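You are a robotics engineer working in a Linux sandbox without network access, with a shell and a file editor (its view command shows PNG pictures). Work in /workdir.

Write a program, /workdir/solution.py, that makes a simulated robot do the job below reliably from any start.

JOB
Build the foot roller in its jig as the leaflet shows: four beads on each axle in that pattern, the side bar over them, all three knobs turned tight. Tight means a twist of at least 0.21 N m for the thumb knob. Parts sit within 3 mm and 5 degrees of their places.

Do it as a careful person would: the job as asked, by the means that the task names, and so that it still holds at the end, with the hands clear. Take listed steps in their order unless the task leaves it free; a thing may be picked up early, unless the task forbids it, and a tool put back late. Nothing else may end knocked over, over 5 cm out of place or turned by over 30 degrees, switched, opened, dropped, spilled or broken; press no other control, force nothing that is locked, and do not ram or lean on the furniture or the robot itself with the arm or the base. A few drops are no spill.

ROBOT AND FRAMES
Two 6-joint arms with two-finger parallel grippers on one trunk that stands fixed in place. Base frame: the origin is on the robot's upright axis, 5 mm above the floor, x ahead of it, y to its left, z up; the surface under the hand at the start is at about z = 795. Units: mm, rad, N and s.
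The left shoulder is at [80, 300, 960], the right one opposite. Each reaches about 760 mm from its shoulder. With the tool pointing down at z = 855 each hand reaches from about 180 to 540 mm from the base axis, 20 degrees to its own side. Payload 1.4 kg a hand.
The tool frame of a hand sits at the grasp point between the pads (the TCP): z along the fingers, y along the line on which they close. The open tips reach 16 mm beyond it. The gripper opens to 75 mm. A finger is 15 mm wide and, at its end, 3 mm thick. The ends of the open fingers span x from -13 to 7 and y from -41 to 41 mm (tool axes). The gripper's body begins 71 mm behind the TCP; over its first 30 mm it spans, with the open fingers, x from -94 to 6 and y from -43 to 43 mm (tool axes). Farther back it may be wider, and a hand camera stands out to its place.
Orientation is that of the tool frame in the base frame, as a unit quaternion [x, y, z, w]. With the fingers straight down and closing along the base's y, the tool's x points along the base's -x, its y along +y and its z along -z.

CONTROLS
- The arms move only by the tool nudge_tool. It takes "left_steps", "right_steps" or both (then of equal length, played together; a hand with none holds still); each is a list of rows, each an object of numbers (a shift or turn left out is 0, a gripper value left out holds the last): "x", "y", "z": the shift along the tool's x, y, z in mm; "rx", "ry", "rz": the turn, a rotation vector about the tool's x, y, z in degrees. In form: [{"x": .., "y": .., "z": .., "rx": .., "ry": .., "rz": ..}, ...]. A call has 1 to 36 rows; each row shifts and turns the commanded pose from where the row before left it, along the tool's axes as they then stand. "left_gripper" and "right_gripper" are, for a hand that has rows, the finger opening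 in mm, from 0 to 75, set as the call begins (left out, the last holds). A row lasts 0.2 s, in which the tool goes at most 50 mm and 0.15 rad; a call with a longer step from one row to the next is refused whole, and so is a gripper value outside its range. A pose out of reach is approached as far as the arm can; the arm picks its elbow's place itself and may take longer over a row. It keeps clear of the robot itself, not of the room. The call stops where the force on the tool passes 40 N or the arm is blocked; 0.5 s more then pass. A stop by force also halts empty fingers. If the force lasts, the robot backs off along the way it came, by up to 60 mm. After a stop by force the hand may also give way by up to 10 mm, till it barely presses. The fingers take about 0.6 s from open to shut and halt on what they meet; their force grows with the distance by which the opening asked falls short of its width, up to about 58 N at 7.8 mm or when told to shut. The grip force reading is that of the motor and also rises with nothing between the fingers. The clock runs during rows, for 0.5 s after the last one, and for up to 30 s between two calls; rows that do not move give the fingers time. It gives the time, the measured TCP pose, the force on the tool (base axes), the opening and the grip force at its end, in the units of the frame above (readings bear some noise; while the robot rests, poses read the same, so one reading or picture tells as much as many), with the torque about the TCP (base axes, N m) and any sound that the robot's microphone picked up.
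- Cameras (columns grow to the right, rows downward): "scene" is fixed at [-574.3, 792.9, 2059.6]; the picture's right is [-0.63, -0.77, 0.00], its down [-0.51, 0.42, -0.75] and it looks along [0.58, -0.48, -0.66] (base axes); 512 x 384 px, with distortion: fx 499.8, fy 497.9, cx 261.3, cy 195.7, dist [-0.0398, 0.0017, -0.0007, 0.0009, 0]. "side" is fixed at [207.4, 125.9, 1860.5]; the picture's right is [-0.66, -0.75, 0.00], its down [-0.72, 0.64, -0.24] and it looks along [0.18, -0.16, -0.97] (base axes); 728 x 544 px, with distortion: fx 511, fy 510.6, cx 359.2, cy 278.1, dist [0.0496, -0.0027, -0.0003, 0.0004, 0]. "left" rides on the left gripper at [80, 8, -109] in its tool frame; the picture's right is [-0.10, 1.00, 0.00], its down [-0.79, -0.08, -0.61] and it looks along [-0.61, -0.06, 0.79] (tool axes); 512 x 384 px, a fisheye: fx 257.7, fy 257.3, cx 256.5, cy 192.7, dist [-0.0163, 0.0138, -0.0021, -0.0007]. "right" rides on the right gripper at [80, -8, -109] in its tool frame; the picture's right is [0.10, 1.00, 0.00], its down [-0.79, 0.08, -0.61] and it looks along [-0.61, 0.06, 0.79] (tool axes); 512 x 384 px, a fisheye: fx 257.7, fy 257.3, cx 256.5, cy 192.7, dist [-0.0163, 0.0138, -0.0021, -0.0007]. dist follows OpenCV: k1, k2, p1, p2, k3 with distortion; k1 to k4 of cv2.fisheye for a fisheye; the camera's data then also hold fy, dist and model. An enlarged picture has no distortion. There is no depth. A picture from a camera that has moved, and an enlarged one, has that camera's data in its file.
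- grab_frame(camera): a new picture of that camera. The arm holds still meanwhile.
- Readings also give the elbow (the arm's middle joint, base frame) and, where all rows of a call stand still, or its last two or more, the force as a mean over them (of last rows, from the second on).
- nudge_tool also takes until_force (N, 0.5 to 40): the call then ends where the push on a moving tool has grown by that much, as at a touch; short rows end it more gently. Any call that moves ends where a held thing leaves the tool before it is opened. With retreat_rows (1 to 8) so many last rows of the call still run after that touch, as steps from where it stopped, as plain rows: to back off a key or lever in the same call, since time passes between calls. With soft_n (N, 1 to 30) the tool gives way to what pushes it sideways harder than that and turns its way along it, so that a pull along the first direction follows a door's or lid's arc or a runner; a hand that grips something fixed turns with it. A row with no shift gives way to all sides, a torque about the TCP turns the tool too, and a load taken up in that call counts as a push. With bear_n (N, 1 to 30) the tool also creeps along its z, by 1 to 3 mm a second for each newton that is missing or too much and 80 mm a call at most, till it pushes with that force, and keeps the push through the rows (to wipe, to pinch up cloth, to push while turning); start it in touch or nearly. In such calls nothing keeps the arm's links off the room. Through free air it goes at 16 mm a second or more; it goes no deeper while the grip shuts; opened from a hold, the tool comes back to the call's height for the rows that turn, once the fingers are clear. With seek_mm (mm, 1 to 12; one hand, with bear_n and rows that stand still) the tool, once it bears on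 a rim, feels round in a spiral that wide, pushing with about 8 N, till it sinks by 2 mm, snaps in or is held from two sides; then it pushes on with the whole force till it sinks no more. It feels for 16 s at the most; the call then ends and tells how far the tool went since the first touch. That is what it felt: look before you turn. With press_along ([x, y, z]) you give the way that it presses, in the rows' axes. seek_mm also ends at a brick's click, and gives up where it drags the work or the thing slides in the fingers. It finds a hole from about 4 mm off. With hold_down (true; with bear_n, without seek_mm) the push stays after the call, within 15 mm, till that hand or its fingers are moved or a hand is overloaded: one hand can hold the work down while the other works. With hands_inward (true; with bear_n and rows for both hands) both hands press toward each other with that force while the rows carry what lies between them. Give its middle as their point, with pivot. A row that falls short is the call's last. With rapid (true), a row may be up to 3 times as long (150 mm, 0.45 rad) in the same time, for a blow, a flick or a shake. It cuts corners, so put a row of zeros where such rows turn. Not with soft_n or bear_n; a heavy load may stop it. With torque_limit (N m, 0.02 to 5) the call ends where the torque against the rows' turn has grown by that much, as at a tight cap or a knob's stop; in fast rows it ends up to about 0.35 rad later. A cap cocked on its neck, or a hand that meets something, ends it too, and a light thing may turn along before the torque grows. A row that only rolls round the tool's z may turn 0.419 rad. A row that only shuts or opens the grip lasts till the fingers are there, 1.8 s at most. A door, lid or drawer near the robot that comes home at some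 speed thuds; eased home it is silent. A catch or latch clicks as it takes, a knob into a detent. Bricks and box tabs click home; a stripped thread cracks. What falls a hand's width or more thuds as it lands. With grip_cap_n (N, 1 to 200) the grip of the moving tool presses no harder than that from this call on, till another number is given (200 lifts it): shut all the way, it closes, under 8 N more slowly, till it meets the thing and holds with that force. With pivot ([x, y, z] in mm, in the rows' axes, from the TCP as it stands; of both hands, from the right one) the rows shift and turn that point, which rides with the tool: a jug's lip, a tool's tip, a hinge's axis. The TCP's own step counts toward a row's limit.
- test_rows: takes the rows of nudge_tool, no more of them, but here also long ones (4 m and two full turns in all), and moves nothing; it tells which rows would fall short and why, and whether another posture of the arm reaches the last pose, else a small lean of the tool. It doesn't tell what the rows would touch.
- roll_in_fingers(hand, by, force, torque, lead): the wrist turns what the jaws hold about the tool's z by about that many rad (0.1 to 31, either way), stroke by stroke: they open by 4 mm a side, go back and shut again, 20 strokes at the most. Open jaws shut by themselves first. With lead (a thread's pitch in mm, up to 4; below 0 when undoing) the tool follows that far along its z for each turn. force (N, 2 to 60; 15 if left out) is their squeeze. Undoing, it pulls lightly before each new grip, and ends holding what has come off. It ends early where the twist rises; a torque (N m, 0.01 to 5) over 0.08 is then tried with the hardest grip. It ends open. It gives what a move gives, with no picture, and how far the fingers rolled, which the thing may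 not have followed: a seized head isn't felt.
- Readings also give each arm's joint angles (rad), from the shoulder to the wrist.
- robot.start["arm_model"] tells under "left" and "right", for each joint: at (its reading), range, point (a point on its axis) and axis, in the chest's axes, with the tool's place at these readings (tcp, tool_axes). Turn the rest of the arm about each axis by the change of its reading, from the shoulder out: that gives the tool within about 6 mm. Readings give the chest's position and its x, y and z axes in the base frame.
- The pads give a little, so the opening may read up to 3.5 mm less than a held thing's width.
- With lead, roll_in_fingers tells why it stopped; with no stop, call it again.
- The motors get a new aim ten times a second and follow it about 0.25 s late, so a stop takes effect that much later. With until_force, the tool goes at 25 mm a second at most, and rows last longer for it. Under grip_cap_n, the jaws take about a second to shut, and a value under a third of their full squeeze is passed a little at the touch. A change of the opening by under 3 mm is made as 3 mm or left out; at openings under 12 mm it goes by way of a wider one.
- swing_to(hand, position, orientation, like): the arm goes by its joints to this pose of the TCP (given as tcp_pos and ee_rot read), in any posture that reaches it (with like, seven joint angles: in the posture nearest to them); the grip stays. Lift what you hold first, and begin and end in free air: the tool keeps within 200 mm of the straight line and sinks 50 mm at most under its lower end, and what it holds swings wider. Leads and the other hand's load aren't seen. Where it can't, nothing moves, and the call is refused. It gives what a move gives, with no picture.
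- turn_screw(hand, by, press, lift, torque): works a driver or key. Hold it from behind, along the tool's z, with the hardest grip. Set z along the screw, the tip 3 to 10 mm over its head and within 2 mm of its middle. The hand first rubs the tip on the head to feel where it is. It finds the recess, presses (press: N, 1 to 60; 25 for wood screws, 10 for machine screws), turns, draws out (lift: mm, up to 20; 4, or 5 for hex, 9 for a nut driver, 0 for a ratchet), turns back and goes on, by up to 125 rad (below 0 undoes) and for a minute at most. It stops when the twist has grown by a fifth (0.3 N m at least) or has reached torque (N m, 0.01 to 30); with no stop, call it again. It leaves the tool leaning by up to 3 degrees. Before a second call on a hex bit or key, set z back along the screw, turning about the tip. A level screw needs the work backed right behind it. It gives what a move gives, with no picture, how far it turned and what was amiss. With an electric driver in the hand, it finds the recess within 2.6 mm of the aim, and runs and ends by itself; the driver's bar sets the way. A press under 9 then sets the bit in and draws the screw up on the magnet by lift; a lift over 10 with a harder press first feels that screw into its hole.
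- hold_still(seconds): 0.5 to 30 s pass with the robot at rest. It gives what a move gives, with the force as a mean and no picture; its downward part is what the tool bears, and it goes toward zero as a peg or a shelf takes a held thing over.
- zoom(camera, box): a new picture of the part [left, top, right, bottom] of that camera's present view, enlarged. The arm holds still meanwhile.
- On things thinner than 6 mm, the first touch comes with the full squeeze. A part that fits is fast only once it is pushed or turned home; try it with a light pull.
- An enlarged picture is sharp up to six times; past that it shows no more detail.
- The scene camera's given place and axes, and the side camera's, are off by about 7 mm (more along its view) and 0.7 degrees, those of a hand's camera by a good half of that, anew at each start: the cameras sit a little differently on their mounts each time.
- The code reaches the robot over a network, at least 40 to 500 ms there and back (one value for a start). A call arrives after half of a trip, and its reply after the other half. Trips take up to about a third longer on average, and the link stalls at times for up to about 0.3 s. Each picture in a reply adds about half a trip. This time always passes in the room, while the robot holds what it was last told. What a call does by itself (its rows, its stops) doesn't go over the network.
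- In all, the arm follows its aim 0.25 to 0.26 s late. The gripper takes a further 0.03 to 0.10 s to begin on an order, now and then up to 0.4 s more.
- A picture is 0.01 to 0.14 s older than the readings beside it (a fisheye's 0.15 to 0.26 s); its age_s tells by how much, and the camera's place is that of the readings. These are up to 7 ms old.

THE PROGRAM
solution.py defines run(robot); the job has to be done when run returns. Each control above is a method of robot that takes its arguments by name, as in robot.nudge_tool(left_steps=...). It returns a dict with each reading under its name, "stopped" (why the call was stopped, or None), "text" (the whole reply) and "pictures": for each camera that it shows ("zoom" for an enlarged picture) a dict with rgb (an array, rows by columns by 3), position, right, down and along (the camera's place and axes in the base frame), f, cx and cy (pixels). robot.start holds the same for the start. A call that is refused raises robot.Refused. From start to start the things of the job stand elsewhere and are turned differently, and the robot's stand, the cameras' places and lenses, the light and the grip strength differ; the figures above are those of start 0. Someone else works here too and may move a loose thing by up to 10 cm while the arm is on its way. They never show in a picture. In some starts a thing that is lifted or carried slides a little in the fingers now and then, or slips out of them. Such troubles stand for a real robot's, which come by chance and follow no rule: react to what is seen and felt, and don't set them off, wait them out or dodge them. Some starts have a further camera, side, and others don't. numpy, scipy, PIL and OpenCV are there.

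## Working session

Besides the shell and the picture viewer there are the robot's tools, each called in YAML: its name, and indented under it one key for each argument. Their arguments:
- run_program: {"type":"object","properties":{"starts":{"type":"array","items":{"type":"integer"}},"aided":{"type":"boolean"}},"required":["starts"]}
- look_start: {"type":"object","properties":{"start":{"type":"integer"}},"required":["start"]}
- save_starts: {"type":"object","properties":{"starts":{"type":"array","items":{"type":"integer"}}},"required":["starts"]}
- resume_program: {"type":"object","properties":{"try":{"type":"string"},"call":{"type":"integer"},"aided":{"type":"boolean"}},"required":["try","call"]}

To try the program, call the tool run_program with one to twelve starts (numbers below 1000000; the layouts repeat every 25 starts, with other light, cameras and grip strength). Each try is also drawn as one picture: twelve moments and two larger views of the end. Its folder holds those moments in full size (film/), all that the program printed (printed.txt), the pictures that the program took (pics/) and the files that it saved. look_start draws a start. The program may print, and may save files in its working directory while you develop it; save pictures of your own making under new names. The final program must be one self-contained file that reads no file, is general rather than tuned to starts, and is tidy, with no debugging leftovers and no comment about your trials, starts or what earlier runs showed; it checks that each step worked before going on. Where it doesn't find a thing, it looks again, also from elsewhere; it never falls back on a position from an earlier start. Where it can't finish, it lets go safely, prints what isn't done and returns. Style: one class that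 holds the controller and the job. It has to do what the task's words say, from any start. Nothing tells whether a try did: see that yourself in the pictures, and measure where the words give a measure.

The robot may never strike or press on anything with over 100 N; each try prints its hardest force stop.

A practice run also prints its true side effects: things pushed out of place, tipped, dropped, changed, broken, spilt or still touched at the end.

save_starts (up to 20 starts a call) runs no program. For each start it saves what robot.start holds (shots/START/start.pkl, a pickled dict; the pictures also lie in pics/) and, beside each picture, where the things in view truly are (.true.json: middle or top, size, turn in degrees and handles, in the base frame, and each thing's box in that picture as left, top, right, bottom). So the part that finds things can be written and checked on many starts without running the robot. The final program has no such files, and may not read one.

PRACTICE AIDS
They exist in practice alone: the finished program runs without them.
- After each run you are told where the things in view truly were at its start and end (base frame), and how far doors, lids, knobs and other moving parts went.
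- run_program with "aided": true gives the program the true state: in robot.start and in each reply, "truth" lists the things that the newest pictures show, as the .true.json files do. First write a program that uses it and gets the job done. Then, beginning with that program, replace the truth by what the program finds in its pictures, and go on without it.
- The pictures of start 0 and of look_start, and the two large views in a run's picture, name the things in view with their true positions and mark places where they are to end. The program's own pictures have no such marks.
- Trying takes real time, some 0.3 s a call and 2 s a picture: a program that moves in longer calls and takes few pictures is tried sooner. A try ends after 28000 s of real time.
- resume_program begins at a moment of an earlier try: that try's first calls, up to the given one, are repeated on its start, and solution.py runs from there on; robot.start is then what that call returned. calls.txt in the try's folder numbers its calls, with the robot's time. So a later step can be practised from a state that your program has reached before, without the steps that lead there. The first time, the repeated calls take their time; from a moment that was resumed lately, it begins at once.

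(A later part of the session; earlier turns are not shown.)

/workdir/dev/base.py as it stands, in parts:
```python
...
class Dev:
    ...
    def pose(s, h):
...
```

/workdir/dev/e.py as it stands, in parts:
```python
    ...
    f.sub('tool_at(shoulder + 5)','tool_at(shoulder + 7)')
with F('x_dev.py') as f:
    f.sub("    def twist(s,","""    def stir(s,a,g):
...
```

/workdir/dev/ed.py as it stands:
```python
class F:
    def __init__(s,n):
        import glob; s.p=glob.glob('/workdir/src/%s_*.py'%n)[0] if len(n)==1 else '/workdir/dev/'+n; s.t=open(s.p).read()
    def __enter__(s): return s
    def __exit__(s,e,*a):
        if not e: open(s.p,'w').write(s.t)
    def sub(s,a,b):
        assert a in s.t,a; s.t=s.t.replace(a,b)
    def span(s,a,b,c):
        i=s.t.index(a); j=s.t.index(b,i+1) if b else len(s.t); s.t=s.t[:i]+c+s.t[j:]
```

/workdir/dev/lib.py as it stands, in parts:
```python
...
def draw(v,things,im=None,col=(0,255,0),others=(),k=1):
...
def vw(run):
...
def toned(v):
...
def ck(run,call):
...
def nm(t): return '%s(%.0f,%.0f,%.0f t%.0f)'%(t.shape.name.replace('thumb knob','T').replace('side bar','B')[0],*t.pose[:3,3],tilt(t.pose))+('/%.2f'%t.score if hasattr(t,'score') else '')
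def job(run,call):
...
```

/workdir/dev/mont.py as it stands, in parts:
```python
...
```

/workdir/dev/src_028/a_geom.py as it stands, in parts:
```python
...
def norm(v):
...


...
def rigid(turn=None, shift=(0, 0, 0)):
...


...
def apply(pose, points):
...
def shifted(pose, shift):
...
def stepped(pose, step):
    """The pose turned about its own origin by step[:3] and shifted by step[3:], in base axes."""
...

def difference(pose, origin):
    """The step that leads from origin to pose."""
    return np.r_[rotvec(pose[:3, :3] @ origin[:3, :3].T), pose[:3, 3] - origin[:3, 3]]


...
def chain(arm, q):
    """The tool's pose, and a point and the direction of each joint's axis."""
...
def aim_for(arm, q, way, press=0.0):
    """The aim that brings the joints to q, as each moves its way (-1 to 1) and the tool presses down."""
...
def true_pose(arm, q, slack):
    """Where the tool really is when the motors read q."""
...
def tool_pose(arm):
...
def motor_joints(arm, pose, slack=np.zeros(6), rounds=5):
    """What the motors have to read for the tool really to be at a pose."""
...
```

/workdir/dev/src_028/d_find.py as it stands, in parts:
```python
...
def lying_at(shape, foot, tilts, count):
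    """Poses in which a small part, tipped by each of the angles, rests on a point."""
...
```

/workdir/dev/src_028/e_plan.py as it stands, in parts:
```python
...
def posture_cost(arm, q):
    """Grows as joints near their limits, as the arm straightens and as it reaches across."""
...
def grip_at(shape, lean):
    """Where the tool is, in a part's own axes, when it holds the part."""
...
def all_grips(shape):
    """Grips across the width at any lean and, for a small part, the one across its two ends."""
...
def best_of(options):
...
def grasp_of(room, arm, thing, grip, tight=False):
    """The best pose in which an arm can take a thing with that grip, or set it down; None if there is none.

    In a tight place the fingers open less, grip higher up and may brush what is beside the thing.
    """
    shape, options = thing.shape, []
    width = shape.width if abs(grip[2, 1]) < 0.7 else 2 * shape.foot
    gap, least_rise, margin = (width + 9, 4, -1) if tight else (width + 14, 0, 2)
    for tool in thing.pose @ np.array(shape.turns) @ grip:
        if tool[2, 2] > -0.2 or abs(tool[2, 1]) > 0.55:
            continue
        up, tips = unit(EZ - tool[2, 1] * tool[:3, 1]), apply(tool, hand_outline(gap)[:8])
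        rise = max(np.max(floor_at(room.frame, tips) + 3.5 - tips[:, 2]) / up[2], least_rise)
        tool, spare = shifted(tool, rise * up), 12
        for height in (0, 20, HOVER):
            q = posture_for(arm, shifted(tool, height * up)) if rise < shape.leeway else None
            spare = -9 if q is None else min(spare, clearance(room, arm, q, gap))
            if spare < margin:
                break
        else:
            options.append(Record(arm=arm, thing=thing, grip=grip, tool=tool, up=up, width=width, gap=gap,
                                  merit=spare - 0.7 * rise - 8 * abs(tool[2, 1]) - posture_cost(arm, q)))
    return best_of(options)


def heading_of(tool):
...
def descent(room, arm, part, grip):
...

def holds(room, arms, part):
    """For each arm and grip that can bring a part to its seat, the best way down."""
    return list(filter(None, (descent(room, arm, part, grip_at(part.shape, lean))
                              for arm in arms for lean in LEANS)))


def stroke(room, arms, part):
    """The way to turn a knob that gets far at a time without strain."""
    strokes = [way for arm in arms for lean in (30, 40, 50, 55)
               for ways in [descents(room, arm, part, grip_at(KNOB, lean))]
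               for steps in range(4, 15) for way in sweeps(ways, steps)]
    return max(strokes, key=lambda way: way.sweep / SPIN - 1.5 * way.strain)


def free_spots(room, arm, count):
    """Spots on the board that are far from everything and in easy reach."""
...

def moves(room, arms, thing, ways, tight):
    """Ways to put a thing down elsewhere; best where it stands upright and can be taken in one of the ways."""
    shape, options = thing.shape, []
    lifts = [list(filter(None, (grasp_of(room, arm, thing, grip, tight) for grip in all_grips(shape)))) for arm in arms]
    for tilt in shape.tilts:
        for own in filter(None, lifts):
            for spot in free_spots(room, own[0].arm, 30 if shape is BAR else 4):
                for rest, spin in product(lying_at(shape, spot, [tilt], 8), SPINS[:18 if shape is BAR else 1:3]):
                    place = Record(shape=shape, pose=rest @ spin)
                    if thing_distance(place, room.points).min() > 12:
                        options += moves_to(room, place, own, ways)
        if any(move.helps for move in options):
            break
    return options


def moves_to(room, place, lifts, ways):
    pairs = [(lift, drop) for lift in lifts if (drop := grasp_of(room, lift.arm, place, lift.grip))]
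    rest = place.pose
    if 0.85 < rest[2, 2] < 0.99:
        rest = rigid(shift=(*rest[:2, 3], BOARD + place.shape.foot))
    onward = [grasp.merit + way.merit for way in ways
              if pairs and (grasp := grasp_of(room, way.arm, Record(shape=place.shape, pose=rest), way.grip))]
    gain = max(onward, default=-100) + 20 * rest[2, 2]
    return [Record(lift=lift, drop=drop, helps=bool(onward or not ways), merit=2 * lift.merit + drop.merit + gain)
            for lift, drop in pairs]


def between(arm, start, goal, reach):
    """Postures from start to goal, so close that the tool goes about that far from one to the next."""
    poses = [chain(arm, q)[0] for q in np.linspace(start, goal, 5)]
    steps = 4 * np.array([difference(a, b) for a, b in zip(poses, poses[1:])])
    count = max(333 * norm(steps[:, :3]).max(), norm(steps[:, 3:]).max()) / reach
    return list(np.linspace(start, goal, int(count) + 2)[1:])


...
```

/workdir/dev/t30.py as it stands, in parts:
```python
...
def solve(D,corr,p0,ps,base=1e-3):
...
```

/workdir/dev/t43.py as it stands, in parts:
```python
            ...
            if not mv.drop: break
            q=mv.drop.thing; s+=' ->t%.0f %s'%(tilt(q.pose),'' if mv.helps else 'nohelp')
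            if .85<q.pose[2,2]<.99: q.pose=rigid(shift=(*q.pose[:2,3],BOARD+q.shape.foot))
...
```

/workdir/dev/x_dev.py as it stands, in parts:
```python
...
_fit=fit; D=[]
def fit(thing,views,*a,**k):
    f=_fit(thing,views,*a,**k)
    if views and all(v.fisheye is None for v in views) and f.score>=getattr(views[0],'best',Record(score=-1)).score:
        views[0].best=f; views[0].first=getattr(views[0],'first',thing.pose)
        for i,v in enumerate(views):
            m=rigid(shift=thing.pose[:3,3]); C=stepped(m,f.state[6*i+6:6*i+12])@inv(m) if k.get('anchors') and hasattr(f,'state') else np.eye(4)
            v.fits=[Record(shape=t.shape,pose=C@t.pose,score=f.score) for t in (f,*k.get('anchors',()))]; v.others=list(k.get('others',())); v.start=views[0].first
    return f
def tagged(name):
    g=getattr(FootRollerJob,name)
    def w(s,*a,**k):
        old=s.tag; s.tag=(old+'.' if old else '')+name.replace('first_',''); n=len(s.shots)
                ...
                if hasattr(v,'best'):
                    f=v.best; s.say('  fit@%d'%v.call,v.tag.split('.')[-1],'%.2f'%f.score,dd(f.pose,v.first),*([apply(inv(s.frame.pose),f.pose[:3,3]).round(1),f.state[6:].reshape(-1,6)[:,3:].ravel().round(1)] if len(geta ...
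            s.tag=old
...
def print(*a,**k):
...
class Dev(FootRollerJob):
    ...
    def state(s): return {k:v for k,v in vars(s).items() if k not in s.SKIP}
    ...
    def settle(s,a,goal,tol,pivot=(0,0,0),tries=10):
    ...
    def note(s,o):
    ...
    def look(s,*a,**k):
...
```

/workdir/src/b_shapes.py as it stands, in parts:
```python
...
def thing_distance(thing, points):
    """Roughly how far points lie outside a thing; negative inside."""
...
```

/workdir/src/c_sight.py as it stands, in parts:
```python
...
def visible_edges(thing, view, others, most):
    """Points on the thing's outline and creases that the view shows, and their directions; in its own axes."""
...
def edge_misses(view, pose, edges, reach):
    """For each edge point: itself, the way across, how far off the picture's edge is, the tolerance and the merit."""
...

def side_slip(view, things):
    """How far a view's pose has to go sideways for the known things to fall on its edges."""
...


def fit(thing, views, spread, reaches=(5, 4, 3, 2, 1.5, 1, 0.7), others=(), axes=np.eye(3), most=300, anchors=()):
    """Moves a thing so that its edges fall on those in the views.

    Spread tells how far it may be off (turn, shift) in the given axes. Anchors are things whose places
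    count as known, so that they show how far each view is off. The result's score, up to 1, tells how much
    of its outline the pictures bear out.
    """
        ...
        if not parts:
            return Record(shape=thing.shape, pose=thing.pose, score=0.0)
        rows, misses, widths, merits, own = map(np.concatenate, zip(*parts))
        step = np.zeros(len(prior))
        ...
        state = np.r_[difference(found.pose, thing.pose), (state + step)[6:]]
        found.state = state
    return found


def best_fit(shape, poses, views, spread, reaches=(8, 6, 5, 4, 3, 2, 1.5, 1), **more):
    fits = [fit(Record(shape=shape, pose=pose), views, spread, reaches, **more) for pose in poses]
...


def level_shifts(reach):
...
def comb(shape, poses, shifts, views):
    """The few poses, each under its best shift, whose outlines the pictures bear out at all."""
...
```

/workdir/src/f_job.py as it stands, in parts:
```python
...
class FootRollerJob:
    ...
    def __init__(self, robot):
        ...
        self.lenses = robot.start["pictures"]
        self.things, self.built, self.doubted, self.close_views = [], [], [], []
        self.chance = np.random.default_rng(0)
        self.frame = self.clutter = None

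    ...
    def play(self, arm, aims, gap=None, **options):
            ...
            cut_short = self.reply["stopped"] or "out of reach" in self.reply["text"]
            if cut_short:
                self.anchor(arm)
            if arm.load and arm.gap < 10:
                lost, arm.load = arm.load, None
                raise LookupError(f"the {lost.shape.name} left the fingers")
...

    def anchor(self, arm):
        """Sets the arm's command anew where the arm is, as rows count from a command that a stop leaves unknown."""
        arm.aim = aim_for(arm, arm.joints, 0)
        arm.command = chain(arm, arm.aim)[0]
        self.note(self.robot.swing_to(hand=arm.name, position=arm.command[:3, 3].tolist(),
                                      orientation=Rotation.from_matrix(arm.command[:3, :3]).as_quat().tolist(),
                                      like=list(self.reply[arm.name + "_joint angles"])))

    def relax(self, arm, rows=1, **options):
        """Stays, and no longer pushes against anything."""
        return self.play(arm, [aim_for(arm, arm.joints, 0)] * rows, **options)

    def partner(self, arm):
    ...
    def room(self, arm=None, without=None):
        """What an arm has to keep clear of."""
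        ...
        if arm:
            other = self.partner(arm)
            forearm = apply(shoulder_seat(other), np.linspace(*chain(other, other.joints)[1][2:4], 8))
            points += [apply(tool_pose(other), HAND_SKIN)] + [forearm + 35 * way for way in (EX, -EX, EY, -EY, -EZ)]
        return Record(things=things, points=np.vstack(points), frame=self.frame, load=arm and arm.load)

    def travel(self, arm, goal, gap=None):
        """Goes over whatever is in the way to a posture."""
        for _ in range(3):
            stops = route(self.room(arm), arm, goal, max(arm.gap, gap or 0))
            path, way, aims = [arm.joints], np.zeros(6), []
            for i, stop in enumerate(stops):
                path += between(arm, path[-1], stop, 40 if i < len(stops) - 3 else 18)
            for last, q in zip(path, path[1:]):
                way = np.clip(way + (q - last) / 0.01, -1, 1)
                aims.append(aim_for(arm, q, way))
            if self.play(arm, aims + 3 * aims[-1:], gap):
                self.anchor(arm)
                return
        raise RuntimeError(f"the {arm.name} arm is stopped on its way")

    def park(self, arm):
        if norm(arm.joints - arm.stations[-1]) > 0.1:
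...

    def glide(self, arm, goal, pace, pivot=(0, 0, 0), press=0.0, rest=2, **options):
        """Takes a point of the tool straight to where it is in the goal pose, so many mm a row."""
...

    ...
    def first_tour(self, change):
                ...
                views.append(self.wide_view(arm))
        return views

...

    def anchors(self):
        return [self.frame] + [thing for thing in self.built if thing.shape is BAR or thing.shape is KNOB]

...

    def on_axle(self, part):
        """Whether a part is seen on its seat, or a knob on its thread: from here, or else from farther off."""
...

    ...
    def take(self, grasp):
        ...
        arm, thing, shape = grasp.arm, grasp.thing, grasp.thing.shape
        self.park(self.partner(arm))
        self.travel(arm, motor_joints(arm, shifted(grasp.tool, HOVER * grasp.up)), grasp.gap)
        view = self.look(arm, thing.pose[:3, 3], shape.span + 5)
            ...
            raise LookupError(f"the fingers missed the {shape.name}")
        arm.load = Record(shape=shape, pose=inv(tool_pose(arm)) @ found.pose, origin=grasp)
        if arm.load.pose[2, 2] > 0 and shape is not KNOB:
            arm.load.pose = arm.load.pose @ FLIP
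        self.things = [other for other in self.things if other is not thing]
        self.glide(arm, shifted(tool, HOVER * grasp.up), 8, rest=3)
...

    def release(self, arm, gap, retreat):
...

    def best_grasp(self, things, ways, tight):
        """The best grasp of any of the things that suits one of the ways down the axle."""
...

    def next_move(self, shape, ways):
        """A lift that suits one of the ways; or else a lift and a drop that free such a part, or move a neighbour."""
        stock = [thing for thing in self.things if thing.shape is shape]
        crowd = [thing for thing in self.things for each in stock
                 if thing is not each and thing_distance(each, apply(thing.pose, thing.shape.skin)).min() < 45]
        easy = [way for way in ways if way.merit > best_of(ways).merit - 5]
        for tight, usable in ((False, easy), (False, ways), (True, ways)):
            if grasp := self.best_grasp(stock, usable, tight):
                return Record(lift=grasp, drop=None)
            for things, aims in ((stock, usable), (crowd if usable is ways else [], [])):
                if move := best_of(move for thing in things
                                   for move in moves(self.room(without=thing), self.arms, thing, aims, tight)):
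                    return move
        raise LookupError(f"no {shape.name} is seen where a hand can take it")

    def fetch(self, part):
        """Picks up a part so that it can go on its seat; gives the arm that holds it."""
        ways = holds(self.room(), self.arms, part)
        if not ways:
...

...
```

View /workdir/v/a.png

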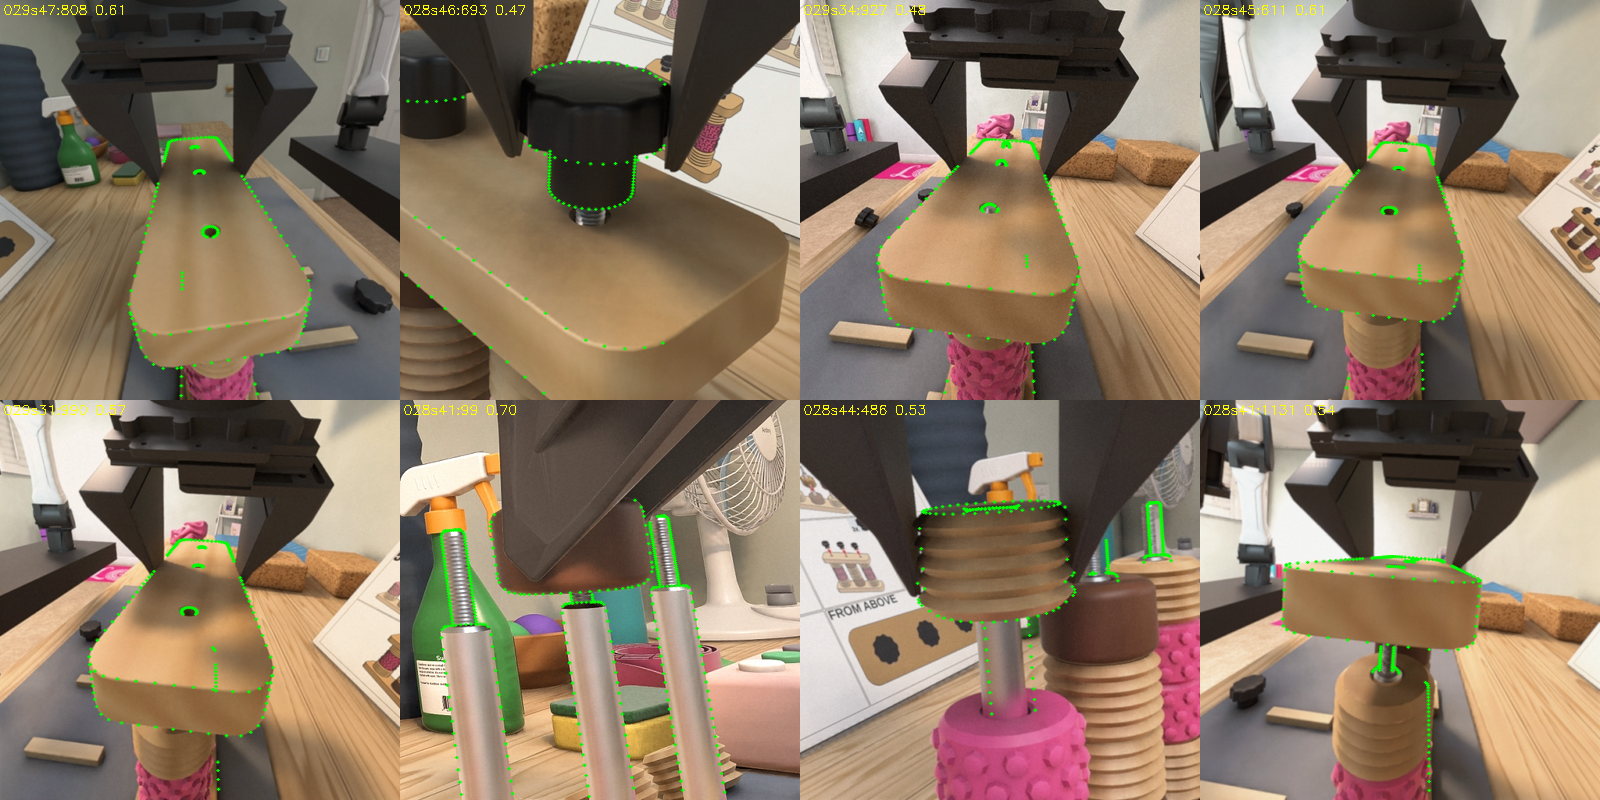

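```bash
cd /workdir/dev && export OMP_NUM_THREADS=1; python3 - <<'E'
from ed import F
with F('c') as f:
    f.span('def side_slip','def fit(thing','')
    f.sub('''        found.state = state
    return found
''','''    found.support = agreement[~own].sum()
    found.offsets = [stepped(middle, part) @ inv(middle) for part in state[6:].reshape(-1, 6)]
    return found


def register(view, thing, anchors):
    """Corrects the pose of a view of a thing by the anchors round it; gives the correction."""
    options = []
    for aside in (0, -2.5, 2.5, -5, 5):
        start = rigid(shift=aside * view.pose[:3, 0])
        found = fit(thing, [moved(view, start)], [0.1] * 3 + [9] * 3, (3, 2, 1.5, 1), anchors, most=200, anchors=anchors)
        change = inv(found.offsets[0]) @ start
        options.append(((found.support + 30) * (1 - norm((change @ thing.pose - thing.pose)[:3, 3]) ** 2 / 400), change))
    change = max(options, key=lambda each: each[0])[1]
    view.pose = change @ view.pose
    return change
''')
    f.sub('''            return Record(shape=thing.shape, pose=thing.pose, score=0.0)
''','''            return Record(shape=thing.shape, pose=thing.pose, score=0.0, support=0.0, offsets=[np.eye(4)] * len(views))
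''')
    f.sub('''count as known, so that they show how far each view is off. The result's score, up to 1, tells how much
    of its outline the pictures bear out.''','''count as known, so that they show how far each view is off (offsets). The result's score, up to 1, tells
    how much of its outline the pictures bear out; its support counts the anchors' edge points that they do.''')
with F('a') as f:
    f.sub('''def difference(pose''','''def moved(item, change):
    """A copy of a thing or a view, carried along by a change of pose."""
    return Record(**vars(item) | dict(pose=change @ item.pose))


def difference(pose''')
E
cat > t51.py <<'E'
from lib import *
import time
for d in sorted(sum((glob.glob('/workdir/runs/%s*'%b) for b in sys.argv[1:]),[])):
    run=os.path.basename(d); out=[]; S=[]; t0=time.time(); fr=ck(run,9999).frame
    for c,v in list(vw(run).items()):
        if ('enter' in v.tag) and len(v.fits)>1 and (c%5<2 or c in (693,486,99,808,291)):
            toned(v); p=v.start[:3,3]; x=v.pose[:3,0]; C=v.fits[1].pose@inv(fr.pose); part=Record(shape=v.fits[0].shape,pose=v.start)
            s=(apply(register(v,part,[fr]+v.others),p)-p)@x
            o=-(apply(C,p)-p)@x; S.append((s,o))
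            if abs(s-o)>1.2:
                out.append('%d%s:%.1f/%.1f'%(c,v.hand[0],s,o)); A=[fr]+v.others
                im=np.ascontiguousarray(draw(v,A,others=A+[part],k=400/v.rgb.shape[0])[::-1,::-1]); cv2.putText(im,run+' '+out[-1],(3,14),0,.45,(0,255,255)); cv2.imwrite('/tmp/r_%s_%d.png'%(run,c),im)
            v.tones=v.rgb=v.open=None
    S=np.array(S); print(run,len(S),'max %.1f rms %.2f %.0fs'%(abs(S[:,0]).max(),np.std(S[:,0]-S[:,1]),time.time()-t0),len(out),' '.join(out[:14]),flush=True)
E
python3 t51.py 029 > o1.txt & python3 t51.py 028 > o2.txt; wait; cat o1.txt o2.txt
```

```text
029_start26 79 max 5.0 rms 1.28 23s 11 210r:-3.9/-0.8 240r:-3.5/-0.3 261r:-3.5/-0.6 266r:-4.2/-0.9 280r:-5.0/0.6 291r:-4.1/-0.8 315r:-3.2/-0.3 486r:-4.8/0.7 491r:-4.0/-0.8 521r:-3.7/-1.1 956l:-2.1/0.4
029_start27 47 max 2.2 rms 0.29 17s 0 
029_start28 19 max 1.6 rms 0.06 3s 0 
029_start29 72 max 1.8 rms 0.25 29s 0 
029_start30 45 max 1.8 rms 0.12 13s 0 
029_start31 63 max 2.5 rms 0.53 23s 3 985r:-1.8/0.2 990r:-2.5/0.1 1021r:-1.4/0.2
029_start32 55 max 1.7 rms 0.24 21s 0 
029_start33 38 max 2.1 rms 0.17 9s 0 
029_start34 56 max 1.4 rms 0.35 18s 1 926l:-1.4/-0.1
029_start37 66 max 1.9 rms 0.33 23s 1 796r:-1.7/0.4
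029_start47 51 max 2.2 rms 0.30 18s 1 808l:-1.4/0.3
029_start48 44 max 1.5 rms 0.23 11s 0 
028_start35 55 max 2.6 rms 0.22 20s 0 
028_start36 56 max 1.4 rms 0.23 19s 0 
028_start38 51 max 1.6 rms 0.31 20s 0 
028_start39 58 max 3.4 rms 0.26 22s 1 810l:-1.7/-0.4
028_start40 53 max 2.1 rms 0.30 23s 0 
028_start41 92 max 2.3 rms 0.37 43s 0 
028_start42 61 max 1.9 rms 0.30 21s 0 
028_start43 50 max 1.7 rms 0.35 17s 1 1015l:-0.3/-1.6
028_start44 66 max 2.0 rms 0.51 28s 2 486l:-0.4/1.6 746r:1.8/0.5
028_start45 51 max 1.9 rms 0.39 16s 1 611r:-1.9/0.0
028_start46 56 max 1.3 rms 0.20 21s 0 
028_start49 45 max 2.1 rms 0.30 14s 0 
```

```bash
cd /workdir/dev && python3 - <<'E'
import cv2,numpy as np
n='029_start26_291 029_start26_956 029_start31_990 029_start34_926 028_start39_810 028_start43_1015 028_start44_486 028_start44_746'.split()
I=[cv2.resize(cv2.imread('/tmp/r_%s.png'%x),(400,400)) for x in n]
cv2.imwrite('/workdir/v/a.png',np.vstack([np.hstack(I[:4]),np.hstack(I[4:])]))
E
```

```text
(no output)
```

View /workdir/v/a.png

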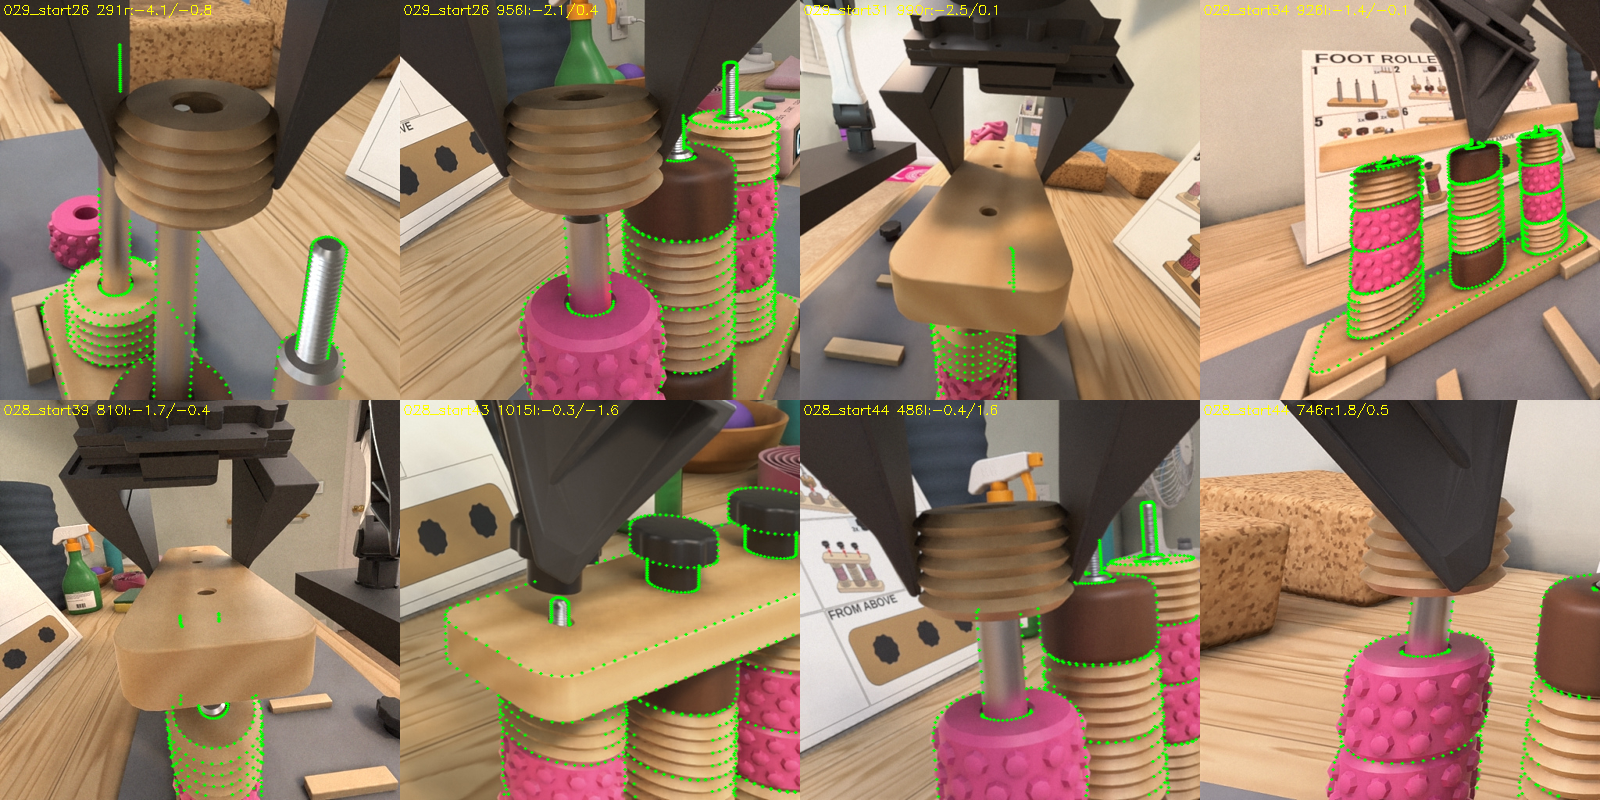

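```bash
cd /workdir/dev && export OMP_NUM_THREADS=1; cp -r ../src src_029b; python3 - <<'E'
from ed import F
with F('c') as f:
    f.span('def fit(thing','def best_fit','''def fit(thing, views, spread, reaches, others=(), axes=np.eye(3), most=300, group=()):
    """Moves a thing so that its edges fall on those in the views; or else those of a group that moves with it.

    Spread tells how far it may be off (turn, shift) in the given axes. The result's support counts the edge
    points that the pictures bear out, and its score is their share.
    """
    found = Record(shape=thing.shape, pose=thing.pose)
    scale = block_diag(axes, axes) / np.asarray(spread)
    prior = scale @ scale.T
    for k, reach in enumerate(reaches):
        members = [moved(each, found.pose @ inv(thing.pose)) for each in group or [thing]]
        if k % 2 == 0:
            outlines = [visible_edges(each, view, [*members, *others], most) for view, each in product(views, members)]
        parts = [edge_misses(view, each.pose, edges, reach)
                 for (view, each), edges in zip(product(views, members), outlines) if len(edges[0]) > 4]
        if not parts:
            return Record(shape=thing.shape, pose=thing.pose, support=0.0, score=0.0)
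        points, across, misses, widths, merits = map(np.concatenate, zip(*parts))
        rows, step = np.c_[np.cross(points - found.pose[:3, 3], across), across], np.zeros(6)
        for slack in (3, 1.5, 1):
            agreement = merits / (1 + ((misses - rows @ step) / (slack * widths)) ** 2)
            weighted = rows.T * 0.2 * agreement / widths ** 2
            step = np.linalg.solve(weighted @ rows + prior, weighted @ misses - prior @ difference(found.pose, thing.pose))
        found.pose, found.support = stepped(found.pose, step), agreement.sum()
        found.score = found.support / (len(points) + 10)
    return found


def register(view, thing, known):
    """Corrects the pose of a view of a thing by the known things round it; gives the correction."""
    fits = []
    for aside in (0, -2.5, 2.5, -5, 5):
        start, *group = (moved(each, rigid(shift=aside * view.pose[:3, 0])) for each in [thing, *known])
        fits.append(fit(start, [view], VIEW_SPREAD, (3, 2, 1.5, 1, 0.7, 0.7), [thing], most=250, group=group))
    found = max(fits, key=lambda each: (each.support + 30) * (1 - norm((each.pose - thing.pose)[:3, 3] / 20) ** 2))
    change = thing.pose @ inv(found.pose)
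    view.pose = change @ view.pose
    return change


''')
with F('f') as f:
    f.span('    def anchors(self)','    def on_axle','''    def views_at_frame(self, thing, margin):
        """Both cameras' enlarged views of a thing, their poses corrected by what is built, and these corrections."""
        views = [self.look(arm, thing.pose[:3, 3] - 10 * EZ, thing.shape.span + margin) for arm in self.arms]
        changes = [register(view, thing, [self.frame, *self.built]) for view in views]
        for view in views:
            view.hands = [(change @ tool, gap) for change, (tool, gap) in zip(changes, view.hands)]
        return views, changes

    def see_load(self, arm, at_frame=True):
        """Finds where the held part is, as seen from the tool, and gives its pose; at the frame, by both cameras."""
        tool, shape = tool_pose(arm), arm.load.shape
        pose = tool @ arm.load.pose
        if at_frame:
            views, _ = self.views_at_frame(Record(shape=shape, pose=pose), 10)
        else:
            views = [self.look(arm, pose[:3, 3] - 10 * EZ, shape.span + 10)]
        terms = dict(views=views, spread=[0.03, 0.1, 0.03, 3, 2, 3], axes=tool[:3, :3], others=self.built)
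        fits = [fit(Record(shape=shape, pose=pose), reaches=(5, 4, 3, 2, 1.5, 1, 0.7), **terms)]
        fits += [fit(Record(shape=shape, pose=shifted(pose, 2.5 * way)), reaches=(3, 2, 2, 1.5, 1, 0.7), **terms)
                 for way in (0, EZ, -EZ, heading_of(tool), -heading_of(tool), tool[:3, 1], -tool[:3, 1])]
        found = max(fits, key=lambda each: each.score - 0.012 * norm((each.pose - pose)[:3, 3]))
        if found.score < 0.4:
            slides = [rigid(rot(EY * turn), (x, 0, z)) for turn in (-0.3, 0, 0.3)
                      for x, z in ((0, 0), (-7, 0), (7, 0), (0, -7), (0, 7))]
            found = best_fit(shape, [tool @ slide @ inv(tool) @ found.pose for slide in slides], **terms)
        if found.score < 0.25:
            raise LookupError(f"the {shape.name} can't be made out in the fingers")
        arm.load.pose = inv(tool) @ found.pose
        return found.pose

    def height_of(self, part):
        """How far over its seat a part is seen on its axle; infinite if it isn't seen near it."""
        views, _ = self.views_at_frame(part, 20)
        found = best_fit(part.shape, [shifted(part.pose, z * EZ) for z in (0, 5)], views, [0.01, 0.01, 0.003, 0.5, 0.5, 4],
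                         (5, 4, 3, 2, 1.5, 1, 0.7), others=self.built)
        return (found.pose - part.pose)[2, 3] if found.score > 0.21 else np.inf

''')
    f.sub('''by what is built, and these corrections."""''','''by what is built."""''')
    f.sub('return views, changes','return views')
    f.sub('views, _ = self.views_at_frame','views = self.views_at_frame')
    # anchor
    f.span('    def anchor(self','    def relax','''    def anchor(self, arm):
        """Sets the arm's command anew where the arm is, as rows count from a command that a stop leaves unknown."""
        aim = aim_for(arm, arm.joints, 0)
        command = chain(arm, aim)[0]
        with suppress(self.robot.Refused):
            self.note(self.robot.swing_to(hand=arm.name, position=command[:3, 3].tolist(),
                                          orientation=Rotation.from_matrix(command[:3, :3]).as_quat().tolist(),
                                          like=list(self.reply[arm.name + "_joint angles"])))
            arm.aim, arm.command = aim, command

''')
    f.sub('''            if cut_short:
                self.anchor(arm)
''','''            if cut_short:
                arm.aim, arm.command = arm.joints, chain(arm, arm.joints)[0]
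                self.anchor(arm)
''')
    f.span('    def park(self','    def glide','''    def park(self, arm, make_way=False):
        """Takes an arm to its resting place, or farther out still to make way for the other one."""
        rest = arm.stations[-1] + [0.6 * arm.side * make_way, 0, 0, 0, 0, 0]
        if norm(arm.joints - rest) > 0.1:
            self.travel(arm, rest)

''')
E
grep -n "fit(" ../src/*.py | grep -v best_fit; python3 - <<'E'
from lib import *
J=job('029_start28',246)
for a in J.arms:
    for d in (0,.4,.6,.8):
        q=a.stations[-1]+[d*a.side,0,0,0,0,0]; T=true_pose(a,q,np.zeros(6)); print(a.name,(q/DEG).round(),T[:3,3].round(),apply(T,HAND_SKIN).min(0).round(),apply(T,HAND_SKIN).max(0).round())
E
```

```text
../src/c_sight.py:87:def fit(thing, views, spread, reaches, others=(), axes=np.eye(3), most=300, group=()):
../src/c_sight.py:120:        fits.append(fit(start, [view], VIEW_SPREAD, (3, 2, 1.5, 1, 0.7, 0.7), [thing], most=250, group=group))
../src/c_sight.py:128:    fits = [fit(Record(shape=shape, pose=pose), views, spread, reaches, **more) for pose in poses]
../src/f_job.py:280:        fits = [fit(Record(shape=shape, pose=pose), reaches=(5, 4, 3, 2, 1.5, 1, 0.7), **terms)]
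../src/f_job.py:281:        fits += [fit(Record(shape=shape, pose=shifted(pose, 2.5 * way)), reaches=(3, 2, 2, 1.5, 1, 0.7), **terms)
left [ 15.  -6. 108.  63.  14.  43.] [327. 356. 188.] [201. 284. 172.] [411. 441. 414.]
left [ 38.  -6. 108.  63.  14.  43.] [284. 454. 188.] [148. 403. 171.] [357. 509. 414.]
left [ 49.  -6. 108.  63.  14.  43.] [249. 494. 187.] [112. 447. 171.] [321. 553. 413.]
left [ 61.  -6. 108.  63.  14.  43.] [207. 527. 187.] [ 71. 473. 170.] [285. 597. 413.]
right [-15.  -6. 108.  63. -14. -43.] [ 326. -361.  189.] [ 198. -445.  174.] [ 408. -287.  414.]
right [-38.  -6. 108.  63. -14. -43.] [ 281. -461.  188.] [ 143. -514.  172.] [ 353. -407.  413.]
right [-49.  -6. 108.  63. -14. -43.] [ 245. -503.  187.] [ 106. -558.  171.] [ 315. -453.  413.]
right [-61.  -6. 108.  63. -14. -43.] [ 201. -536.  186.] [  64. -603.  170.] [ 277. -481.  412.]
```

```bash
cd /workdir/dev && export OMP_NUM_THREADS=1; python3 - <<'E'
from lib import *
J=job('029_start28',246)
for a in J.arms[:1]:
    for d in ([0,0,0,0,0,0],[0,-.3,-.15,0.1,0,0],[0,-.35,-.2,0.3,0,0],[0,-.4,-.1,0,0,0]):
        q=a.stations[-1]+d; T=true_pose(a,q,np.zeros(6)); print(a.name,(q/DEG).round(),T[:3,3].round(),apply(T,HAND_SKIN).min(0).round(),apply(T,HAND_SKIN).max(0).round(), apply(a.level,chain(a,q)[1][2]).round())
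print([ (s/DEG).round()[1] for s in a.stations])
E
```

```text
left [ 15.  -6. 108.  63.  14.  43.] [327. 356. 188.] [201. 284. 172.] [411. 441. 414.] [ 47. 297. 422.]
left [ 15. -23. 100.  69.  14.  43.] [304. 350. 299.] [153. 270. 279.] [354. 427. 524.] [-27. 278. 401.]
left [ 15. -26.  97.  80.  14.  43.] [258. 338. 307.] [113. 260. 287.] [319. 417. 534.] [-39. 275. 396.]
left [ 15. -28. 102.  63.  14.  43.] [306. 351. 317.] [148. 266. 294.] [339. 426. 534.] [-50. 272. 389.]
[np.float64(24.0), np.float64(13.0), np.float64(42.0), np.float64(35.0), np.float64(42.0), np.float64(36.0), np.float64(18.0), np.float64(16.0), np.float64(19.0), np.float64(22.0), np.float64(-6.0), np.float64(28.0), np.float64(25.0), np.float64(15.0), np.float64(43.0), np.float64(7.0), np.float64(-6.0)]
```

```bash
cd /workdir/dev && export OMP_NUM_THREADS=1; python3 - <<'E'
from ed import F
with F('f') as f:
    f.sub('''or farther out still to make way''','''or higher up still to make way''')
    f.sub('''[0.6 * arm.side * make_way, 0, 0, 0, 0, 0]''','''make_way * np.array([0, -0.3, -0.15, 0.1, 0, 0])''')
    f.span('''        self.park(self.partner(arm))
        self.travel(arm, motor_joints(arm, shifted(grasp.tool, HOVER''','''        arm.load = Record(shape=shape''','''        other = self.partner(arm)
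        self.park(other, make_way=other.side * grasp.tool[1, 3] > 170)
        self.travel(arm, motor_joints(arm, shifted(grasp.tool, HOVER * grasp.up)), grasp.gap)
        self.failed.append(grasp.tool)
        view = self.look(arm, thing.pose[:3, 3], shape.span + 5)
        found = best_fit(shape, [thing.pose] + comb(shape, [thing.pose], level_shifts(16), [view]), [view],
                         [0.02, 0.02, 0.03, 4, 4, 1.5], (8, 6, 5, 4, 3, 2, 2), others=self.room(without=thing).things)
        if found.score < 0.41 or norm((found.pose - thing.pose)[:3, 3]) > 12:
            self.doubted.append(thing.pose[:3, 3])
            self.close_views = [view]
            raise LookupError(f"the {shape.name} isn't where it was seen")
        tool = found.pose @ inv(thing.pose) @ grasp.tool
        self.glide(arm, tool, 8)
        self.settle(arm, tool, [0.035] * 3 + [1.5] * 3, tries=5)
        if norm((tool_pose(arm) - tool)[:3, 3]) < 7:
            self.relax(arm, 7, gap=0, grip_cap_n=shape.squeeze)
        if abs(arm.gap + 1 - grasp.width) > 4:
            self.release(arm, grasp.gap, HOVER * grasp.up)
            raise LookupError(f"the fingers missed the {shape.name}")
        self.failed.pop()
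''')
    f.sub("self.things = [other for other in self.things if other is not thing]","self.things = [each for each in self.things if each is not thing]")
    f.sub('''        self.things, self.built, self.doubted, self.close_views = [], [], [], []
''','''        self.things, self.built, self.doubted, self.failed, self.close_views = [], [], [], [], []
''')
    f.sub('frame=self.frame, load=arm and arm.load)','frame=self.frame, load=arm and arm.load, failed=self.failed)')
    f.span('    def best_grasp','    def fetch','''    def next_move(self, shape, ways):
        """A lift that suits one of the ways; or else a lift and a drop that free such a part, or move a neighbour."""
        stock = [thing for thing in self.things if thing.shape is shape]
        crowd = [thing for thing in self.things for each in stock if thing is not each
                 and thing_distance(each, apply(thing.pose, thing.shape.skin)).min() < 45]
        for tight in (False, True):
            options = [Record(lift=grasp, drop=None, merit=grasp.merit + way.merit) for thing in stock for way in ways
                       if (grasp := grasp_of(self.room(without=thing), way.arm, thing, way.grip, tight))]
            for thing in stock:
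                if not options or best_of(options).merit < 4:
                    options += moves(self.room(without=thing), self.arms, thing, ways, tight)
            for thing in crowd if not options else []:
                options += moves(self.room(without=thing), self.arms, thing, [], tight)
            if options:
                return best_of(options)
        raise LookupError(f"no {shape.name} is seen where a hand can take it")

''')
with F('e') as f:
    f.sub('''            options.append(Record(arm=arm, thing=thing, grip=grip, tool=tool, up=up, width=width, gap=gap,
                                  merit=spare - 0.7 * rise - 8 * abs(tool[2, 1]) - posture_cost(arm, q)))
''','''            repeats = sum(norm(difference(tool, other) / np.repeat([0.5, 30], 3)) < 1 for other in room.failed)
            options.append(Record(arm=arm, thing=thing, grip=grip, tool=tool, up=up, width=width, gap=gap,
                                  merit=spare - 0.7 * rise - 10 * abs(tool[2, 1]) - posture_cost(arm, q) - 7 * repeats))
''')
    f.span('def holds','def stroke','''def holds(room, arms, part):
    """For each arm and grip that can bring a part to its seat, the best way down; merits count from the best of all."""
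    ways = list(filter(None, (descent(room, arm, part, grip_at(part.shape, lean)) for arm in arms for lean in LEANS)))
    return [Record(**vars(way) | dict(merit=way.merit - best_of(ways).merit)) for way in ways]


''')
    f.span('def moves(','def between','''def moves(room, arms, thing, ways, tight):
    """Ways to put a thing down where it can be taken in one of the ways, or at least stands more upright."""
    shape, options = thing.shape, []
    lifts = [list(filter(None, (grasp_of(room, arm, thing, grip, tight) for grip in all_grips(shape)))) for arm in arms]
    for tilt in shape.tilts:
        for own in filter(None, lifts):
            for spot in free_spots(room, own[0].arm, 4 if tilt else 20):
                for rest, spin in product(lying_at(shape, spot, [tilt], 8), SPINS[:18 if shape is BAR else 1:3]):
                    place = Record(shape=shape, pose=rest @ spin)
                    if thing_distance(place, room.points).min() > 12:
                        options += moves_to(room, place, own, ways)
        if options and best_of(options).merit > -20:
            break
    return options


def moves_to(room, place, lifts, ways):
    pairs = [(lift, drop) for lift in lifts if (drop := grasp_of(room, lift.arm, place, lift.grip))]
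    rest = place.pose
    if 0.85 < rest[2, 2] < 0.99:
        rest = rigid(shift=(*rest[:2, 3], BOARD + place.shape.foot))
    onward = [grasp.merit + way.merit for way in ways
              if pairs and (grasp := grasp_of(room, way.arm, Record(shape=place.shape, pose=rest), way.grip))]
    if ways and not onward and rest[2, 2] < lifts[0].thing.pose[2, 2] + 0.05:
        return []
    gain = max(onward, default=-100 if ways else 12) + 20 * (rest[2, 2] - 1)
    return [Record(lift=lift, drop=drop, merit=lift.merit + (drop.merit + gain) / 2 - 15) for lift, drop in pairs]


''')
with F('t43.py') as f: f.sub("'' if mv.helps else 'nohelp'","'' if mv.merit>-35 else 'nohelp'")
E
cat > t52.py <<'E'
from lib import *
import time
runs={}
for d in sorted(glob.glob('/workdir/runs/02[3789]_*')):
    if glob.glob(d+'/ck_70.pkl'): runs[int(d.split('start')[1])%25]=os.path.basename(d)
for l in map(int,sys.argv[1:]):
    if l not in runs: print('no',l); continue
    J=job(runs[l],70); J.failed=[]; s=''; t0=time.time()
    for shape,x,z in STEPS:
        part=Record(shape=shape,pose=J.frame.pose@rigid(shift=(x,0,z))); ways=holds(J.room(),J.arms,part); s+=' '
        for it in range(5):
            try: mv=J.next_move(shape,ways)
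            except LookupError: s+='FAIL'; break
            g=mv.lift; s+='%s%s%.0f'%(nm(g.thing)[0],'!'*(g.gap-g.width<10),g.merit); J.things=[t for t in J.things if t is not g.thing]
            if not mv.drop:
                if g.merit-mv.merit>4: s+='w%.0f'%(mv.merit-g.merit)
                break
            q=mv.drop.thing; s+='>%s'%('t%.0f>'%tilt(q.pose) if tilt(q.pose)>1 else '')
            if .85<q.pose[2,2]<.99: q.pose=rigid(shift=(*q.pose[:2,3],BOARD+q.shape.foot))
            J.things.append(q)
        J.built.append(part)
    print(l,s,'%.0fs'%(time.time()-t0),flush=True)
E
timeout 570 python3 t52.py 2 5 0 4 6 8 10 12 14 16 18 20 22 24 > o1.txt & timeout 570 python3 t52.py 23 1 3 7 9 11 13 15 17 19 21 > o2.txt; wait; cat o1.txt o2.txt
```

```text
2  s12 g12 g12 g12 k12 k12 g11 k11 k11>k11 s10 g11 g12>g11 B11 T12 T12 T11 202s
5  s11 g11 g11 g11 k12 k12 g10 k11 k11w-4 s12 g11>g11 g12>g11 B9w-8 T12 T10 T9>T12 177s
no 0
4  s12 g12 g12 g12 k11 k12 g12 k10 k11 s12 g9 g11 B6 T12 T12 T11 67s
6  s10 g12 g12 g12 k12 k11 g11 k7 k!1 s7 g9 g3>t30>g11 B11 T12 T12 T12 120s
23  s11 g12 g12 g11 k11 k12 g11 k11w-4 k10w-4 s12 g12>g11 g12>g10 B9>B9>B9>B9>B9> T12 T12 T11 123s
1  s12 g12 g12 g12 k12 k12 g11 k12 k11 s12 g11 g10 B11 T12 T11 T6>T11 135s
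3  s11 g11 g12 g11 k10 k10 g11 k8 k6 s10 g10 g7 B11 T12 T6 T4>T12 133s
7  s11 g12 g12 g12 k12 k11 g11 k12 k10 s11 g5 g11 B11 T12 T12 T12 59s
9  s11 g12 g12 g12 k12 k11 g12 k12 k4 s11 g11 g7 B11 T12 T11 T8 111s
```

```bash
cd /workdir/dev && export OMP_NUM_THREADS=1; python3 - <<'E'
from ed import F
with F('e') as f:
    f.sub('merit=lift.merit + (drop.merit + gain) / 2 - 15)','merit=gain + lift.merit + drop.merit / 2 - 20)')
    f.sub('best_of(options).merit > -20','best_of(options).merit > -50')
with F('x_dev.py') as f:
    f.span('def fit(thing','def tagged','''def fit(thing,views,*a,**k):
    f=_fit(thing,views,*a,**k)
    if views and not k.get('group') and all(v.fisheye is None for v in views) and f.score>=getattr(views[0],'best',Record(score=-1)).score:
        views[0].best=f; views[0].first=getattr(views[0],'first',thing.pose); f.regs=[v.reg for v in views if hasattr(v,'reg')]
        for i,v in enumerate(views):
            v.fits=[Record(shape=t.shape,pose=t.pose,score=f.score) for t in (f,*getattr(v,'known',()))]; v.others=[] if f.regs else list(k.get('others',())); v.start=views[0].first
    return f
_register=register
def register(v,t,known):
    v.raw=v.pose; c=_register(v,t,known); v.reg=(c@t.pose-t.pose)[:3,3]; v.known=[Record(shape=k.shape,pose=k.pose) for k in known]; return c
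''')
    f.sub("""f.state[6:].reshape(-1,6)[:,3:].ravel().round(1)] if len(getattr(f,'state',[]))>6 else []""","""np.ravel(f.regs).round(1)] if f.regs else []""")
E
timeout 570 python3 t52.py 23 5 8 10 12 14 16 > o1.txt & timeout 570 python3 t52.py 11 13 15 17 19 21 18 > o2.txt; wait; cat o1.txt o2.txt; grep -E "take (l|r)" ../runs/029_start31/log.txt | head -14
```

```text
23  s11 g12 g12 g11 k11 k12 g11 k11w-4 k10w-4 s12 g12>g11 g12>g10 B7w-13 T12 T12 T11 106s
5  s11 g11 g11 g11 k12 k12 g10 k11 k11w-4 s12 g11>g11 g12>g11 B9w-8 T12 T10 T9>T12 203s
8  s11 g11 g12 g11 k12 k12 g11 k12 k5 s11 g10 g8 B11 T8 T10>t15>T12 T!-1>T11 167s
11  s11 g12 g12 g12 k12 k11 g11 k11 k12 s10 g10 g-3 B11 T11 T11 T8 95s
13  s12 g11 g12 g12 k12 k12 g12 k11 k12 s11 g11 g11 B11 T12 T11 T8 100s
15  s12 g11 g12 g12 k12 k11 g11 k11 k11 s11 g8 g6 B11 T12 T10 T7 102s
17  s11 g12 g12 g12 k12 k11 g12 k11 k12 s10 g11 g10 B11 T12 T12 T12 87s
19  s12 g12 g12 g11 k12 k12 g11 k12 k12 s11 g11 g10 B11 T12 T12 T12 98s
[70 137] take right s(262,-416,18 t24) lean 45 head -116 merit 5.5
[110 243] take right g(355,-311,23 t0) lean 50 head -4 merit 8.9
[144 316] take left g(559,137,18 t28) lean 55 head -7 merit 8.5
[186 402] take right g(553,-290,17 t17) lean 45 head -2 merit 9.1
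[218 473] take right k(395,-386,22 t0) lean 45 head -10 merit 11.0
[261 559] take right k(603,-375,13 t0) lean 30 head -9 merit 8.1
[295 636] take left g(451,248,13 t0) lean 45 head -5 merit 9.0
[335 712] take right k(556,-154,17 t20) lean 45 head 38 merit 6.8
[368 784] take left k(541,-19,21 t0) lean 35 head -52 merit 1.1
[405 861] take right s(267,200,17 t18) lean 40 head 124 merit 5.8
[438 931] take right g(247,125,13 t0) lean 30 head 128 merit 8.2
[474 1006] take right g(676,-84,16 t43) lean 90 head 4 merit 3.6
[586 1262] take right g(354,-488,12 t0) lean 30 head -36 merit 9.7
[705 1550] take right g(317,-460,12 t0) lean 30 head -35 merit 10.0
```

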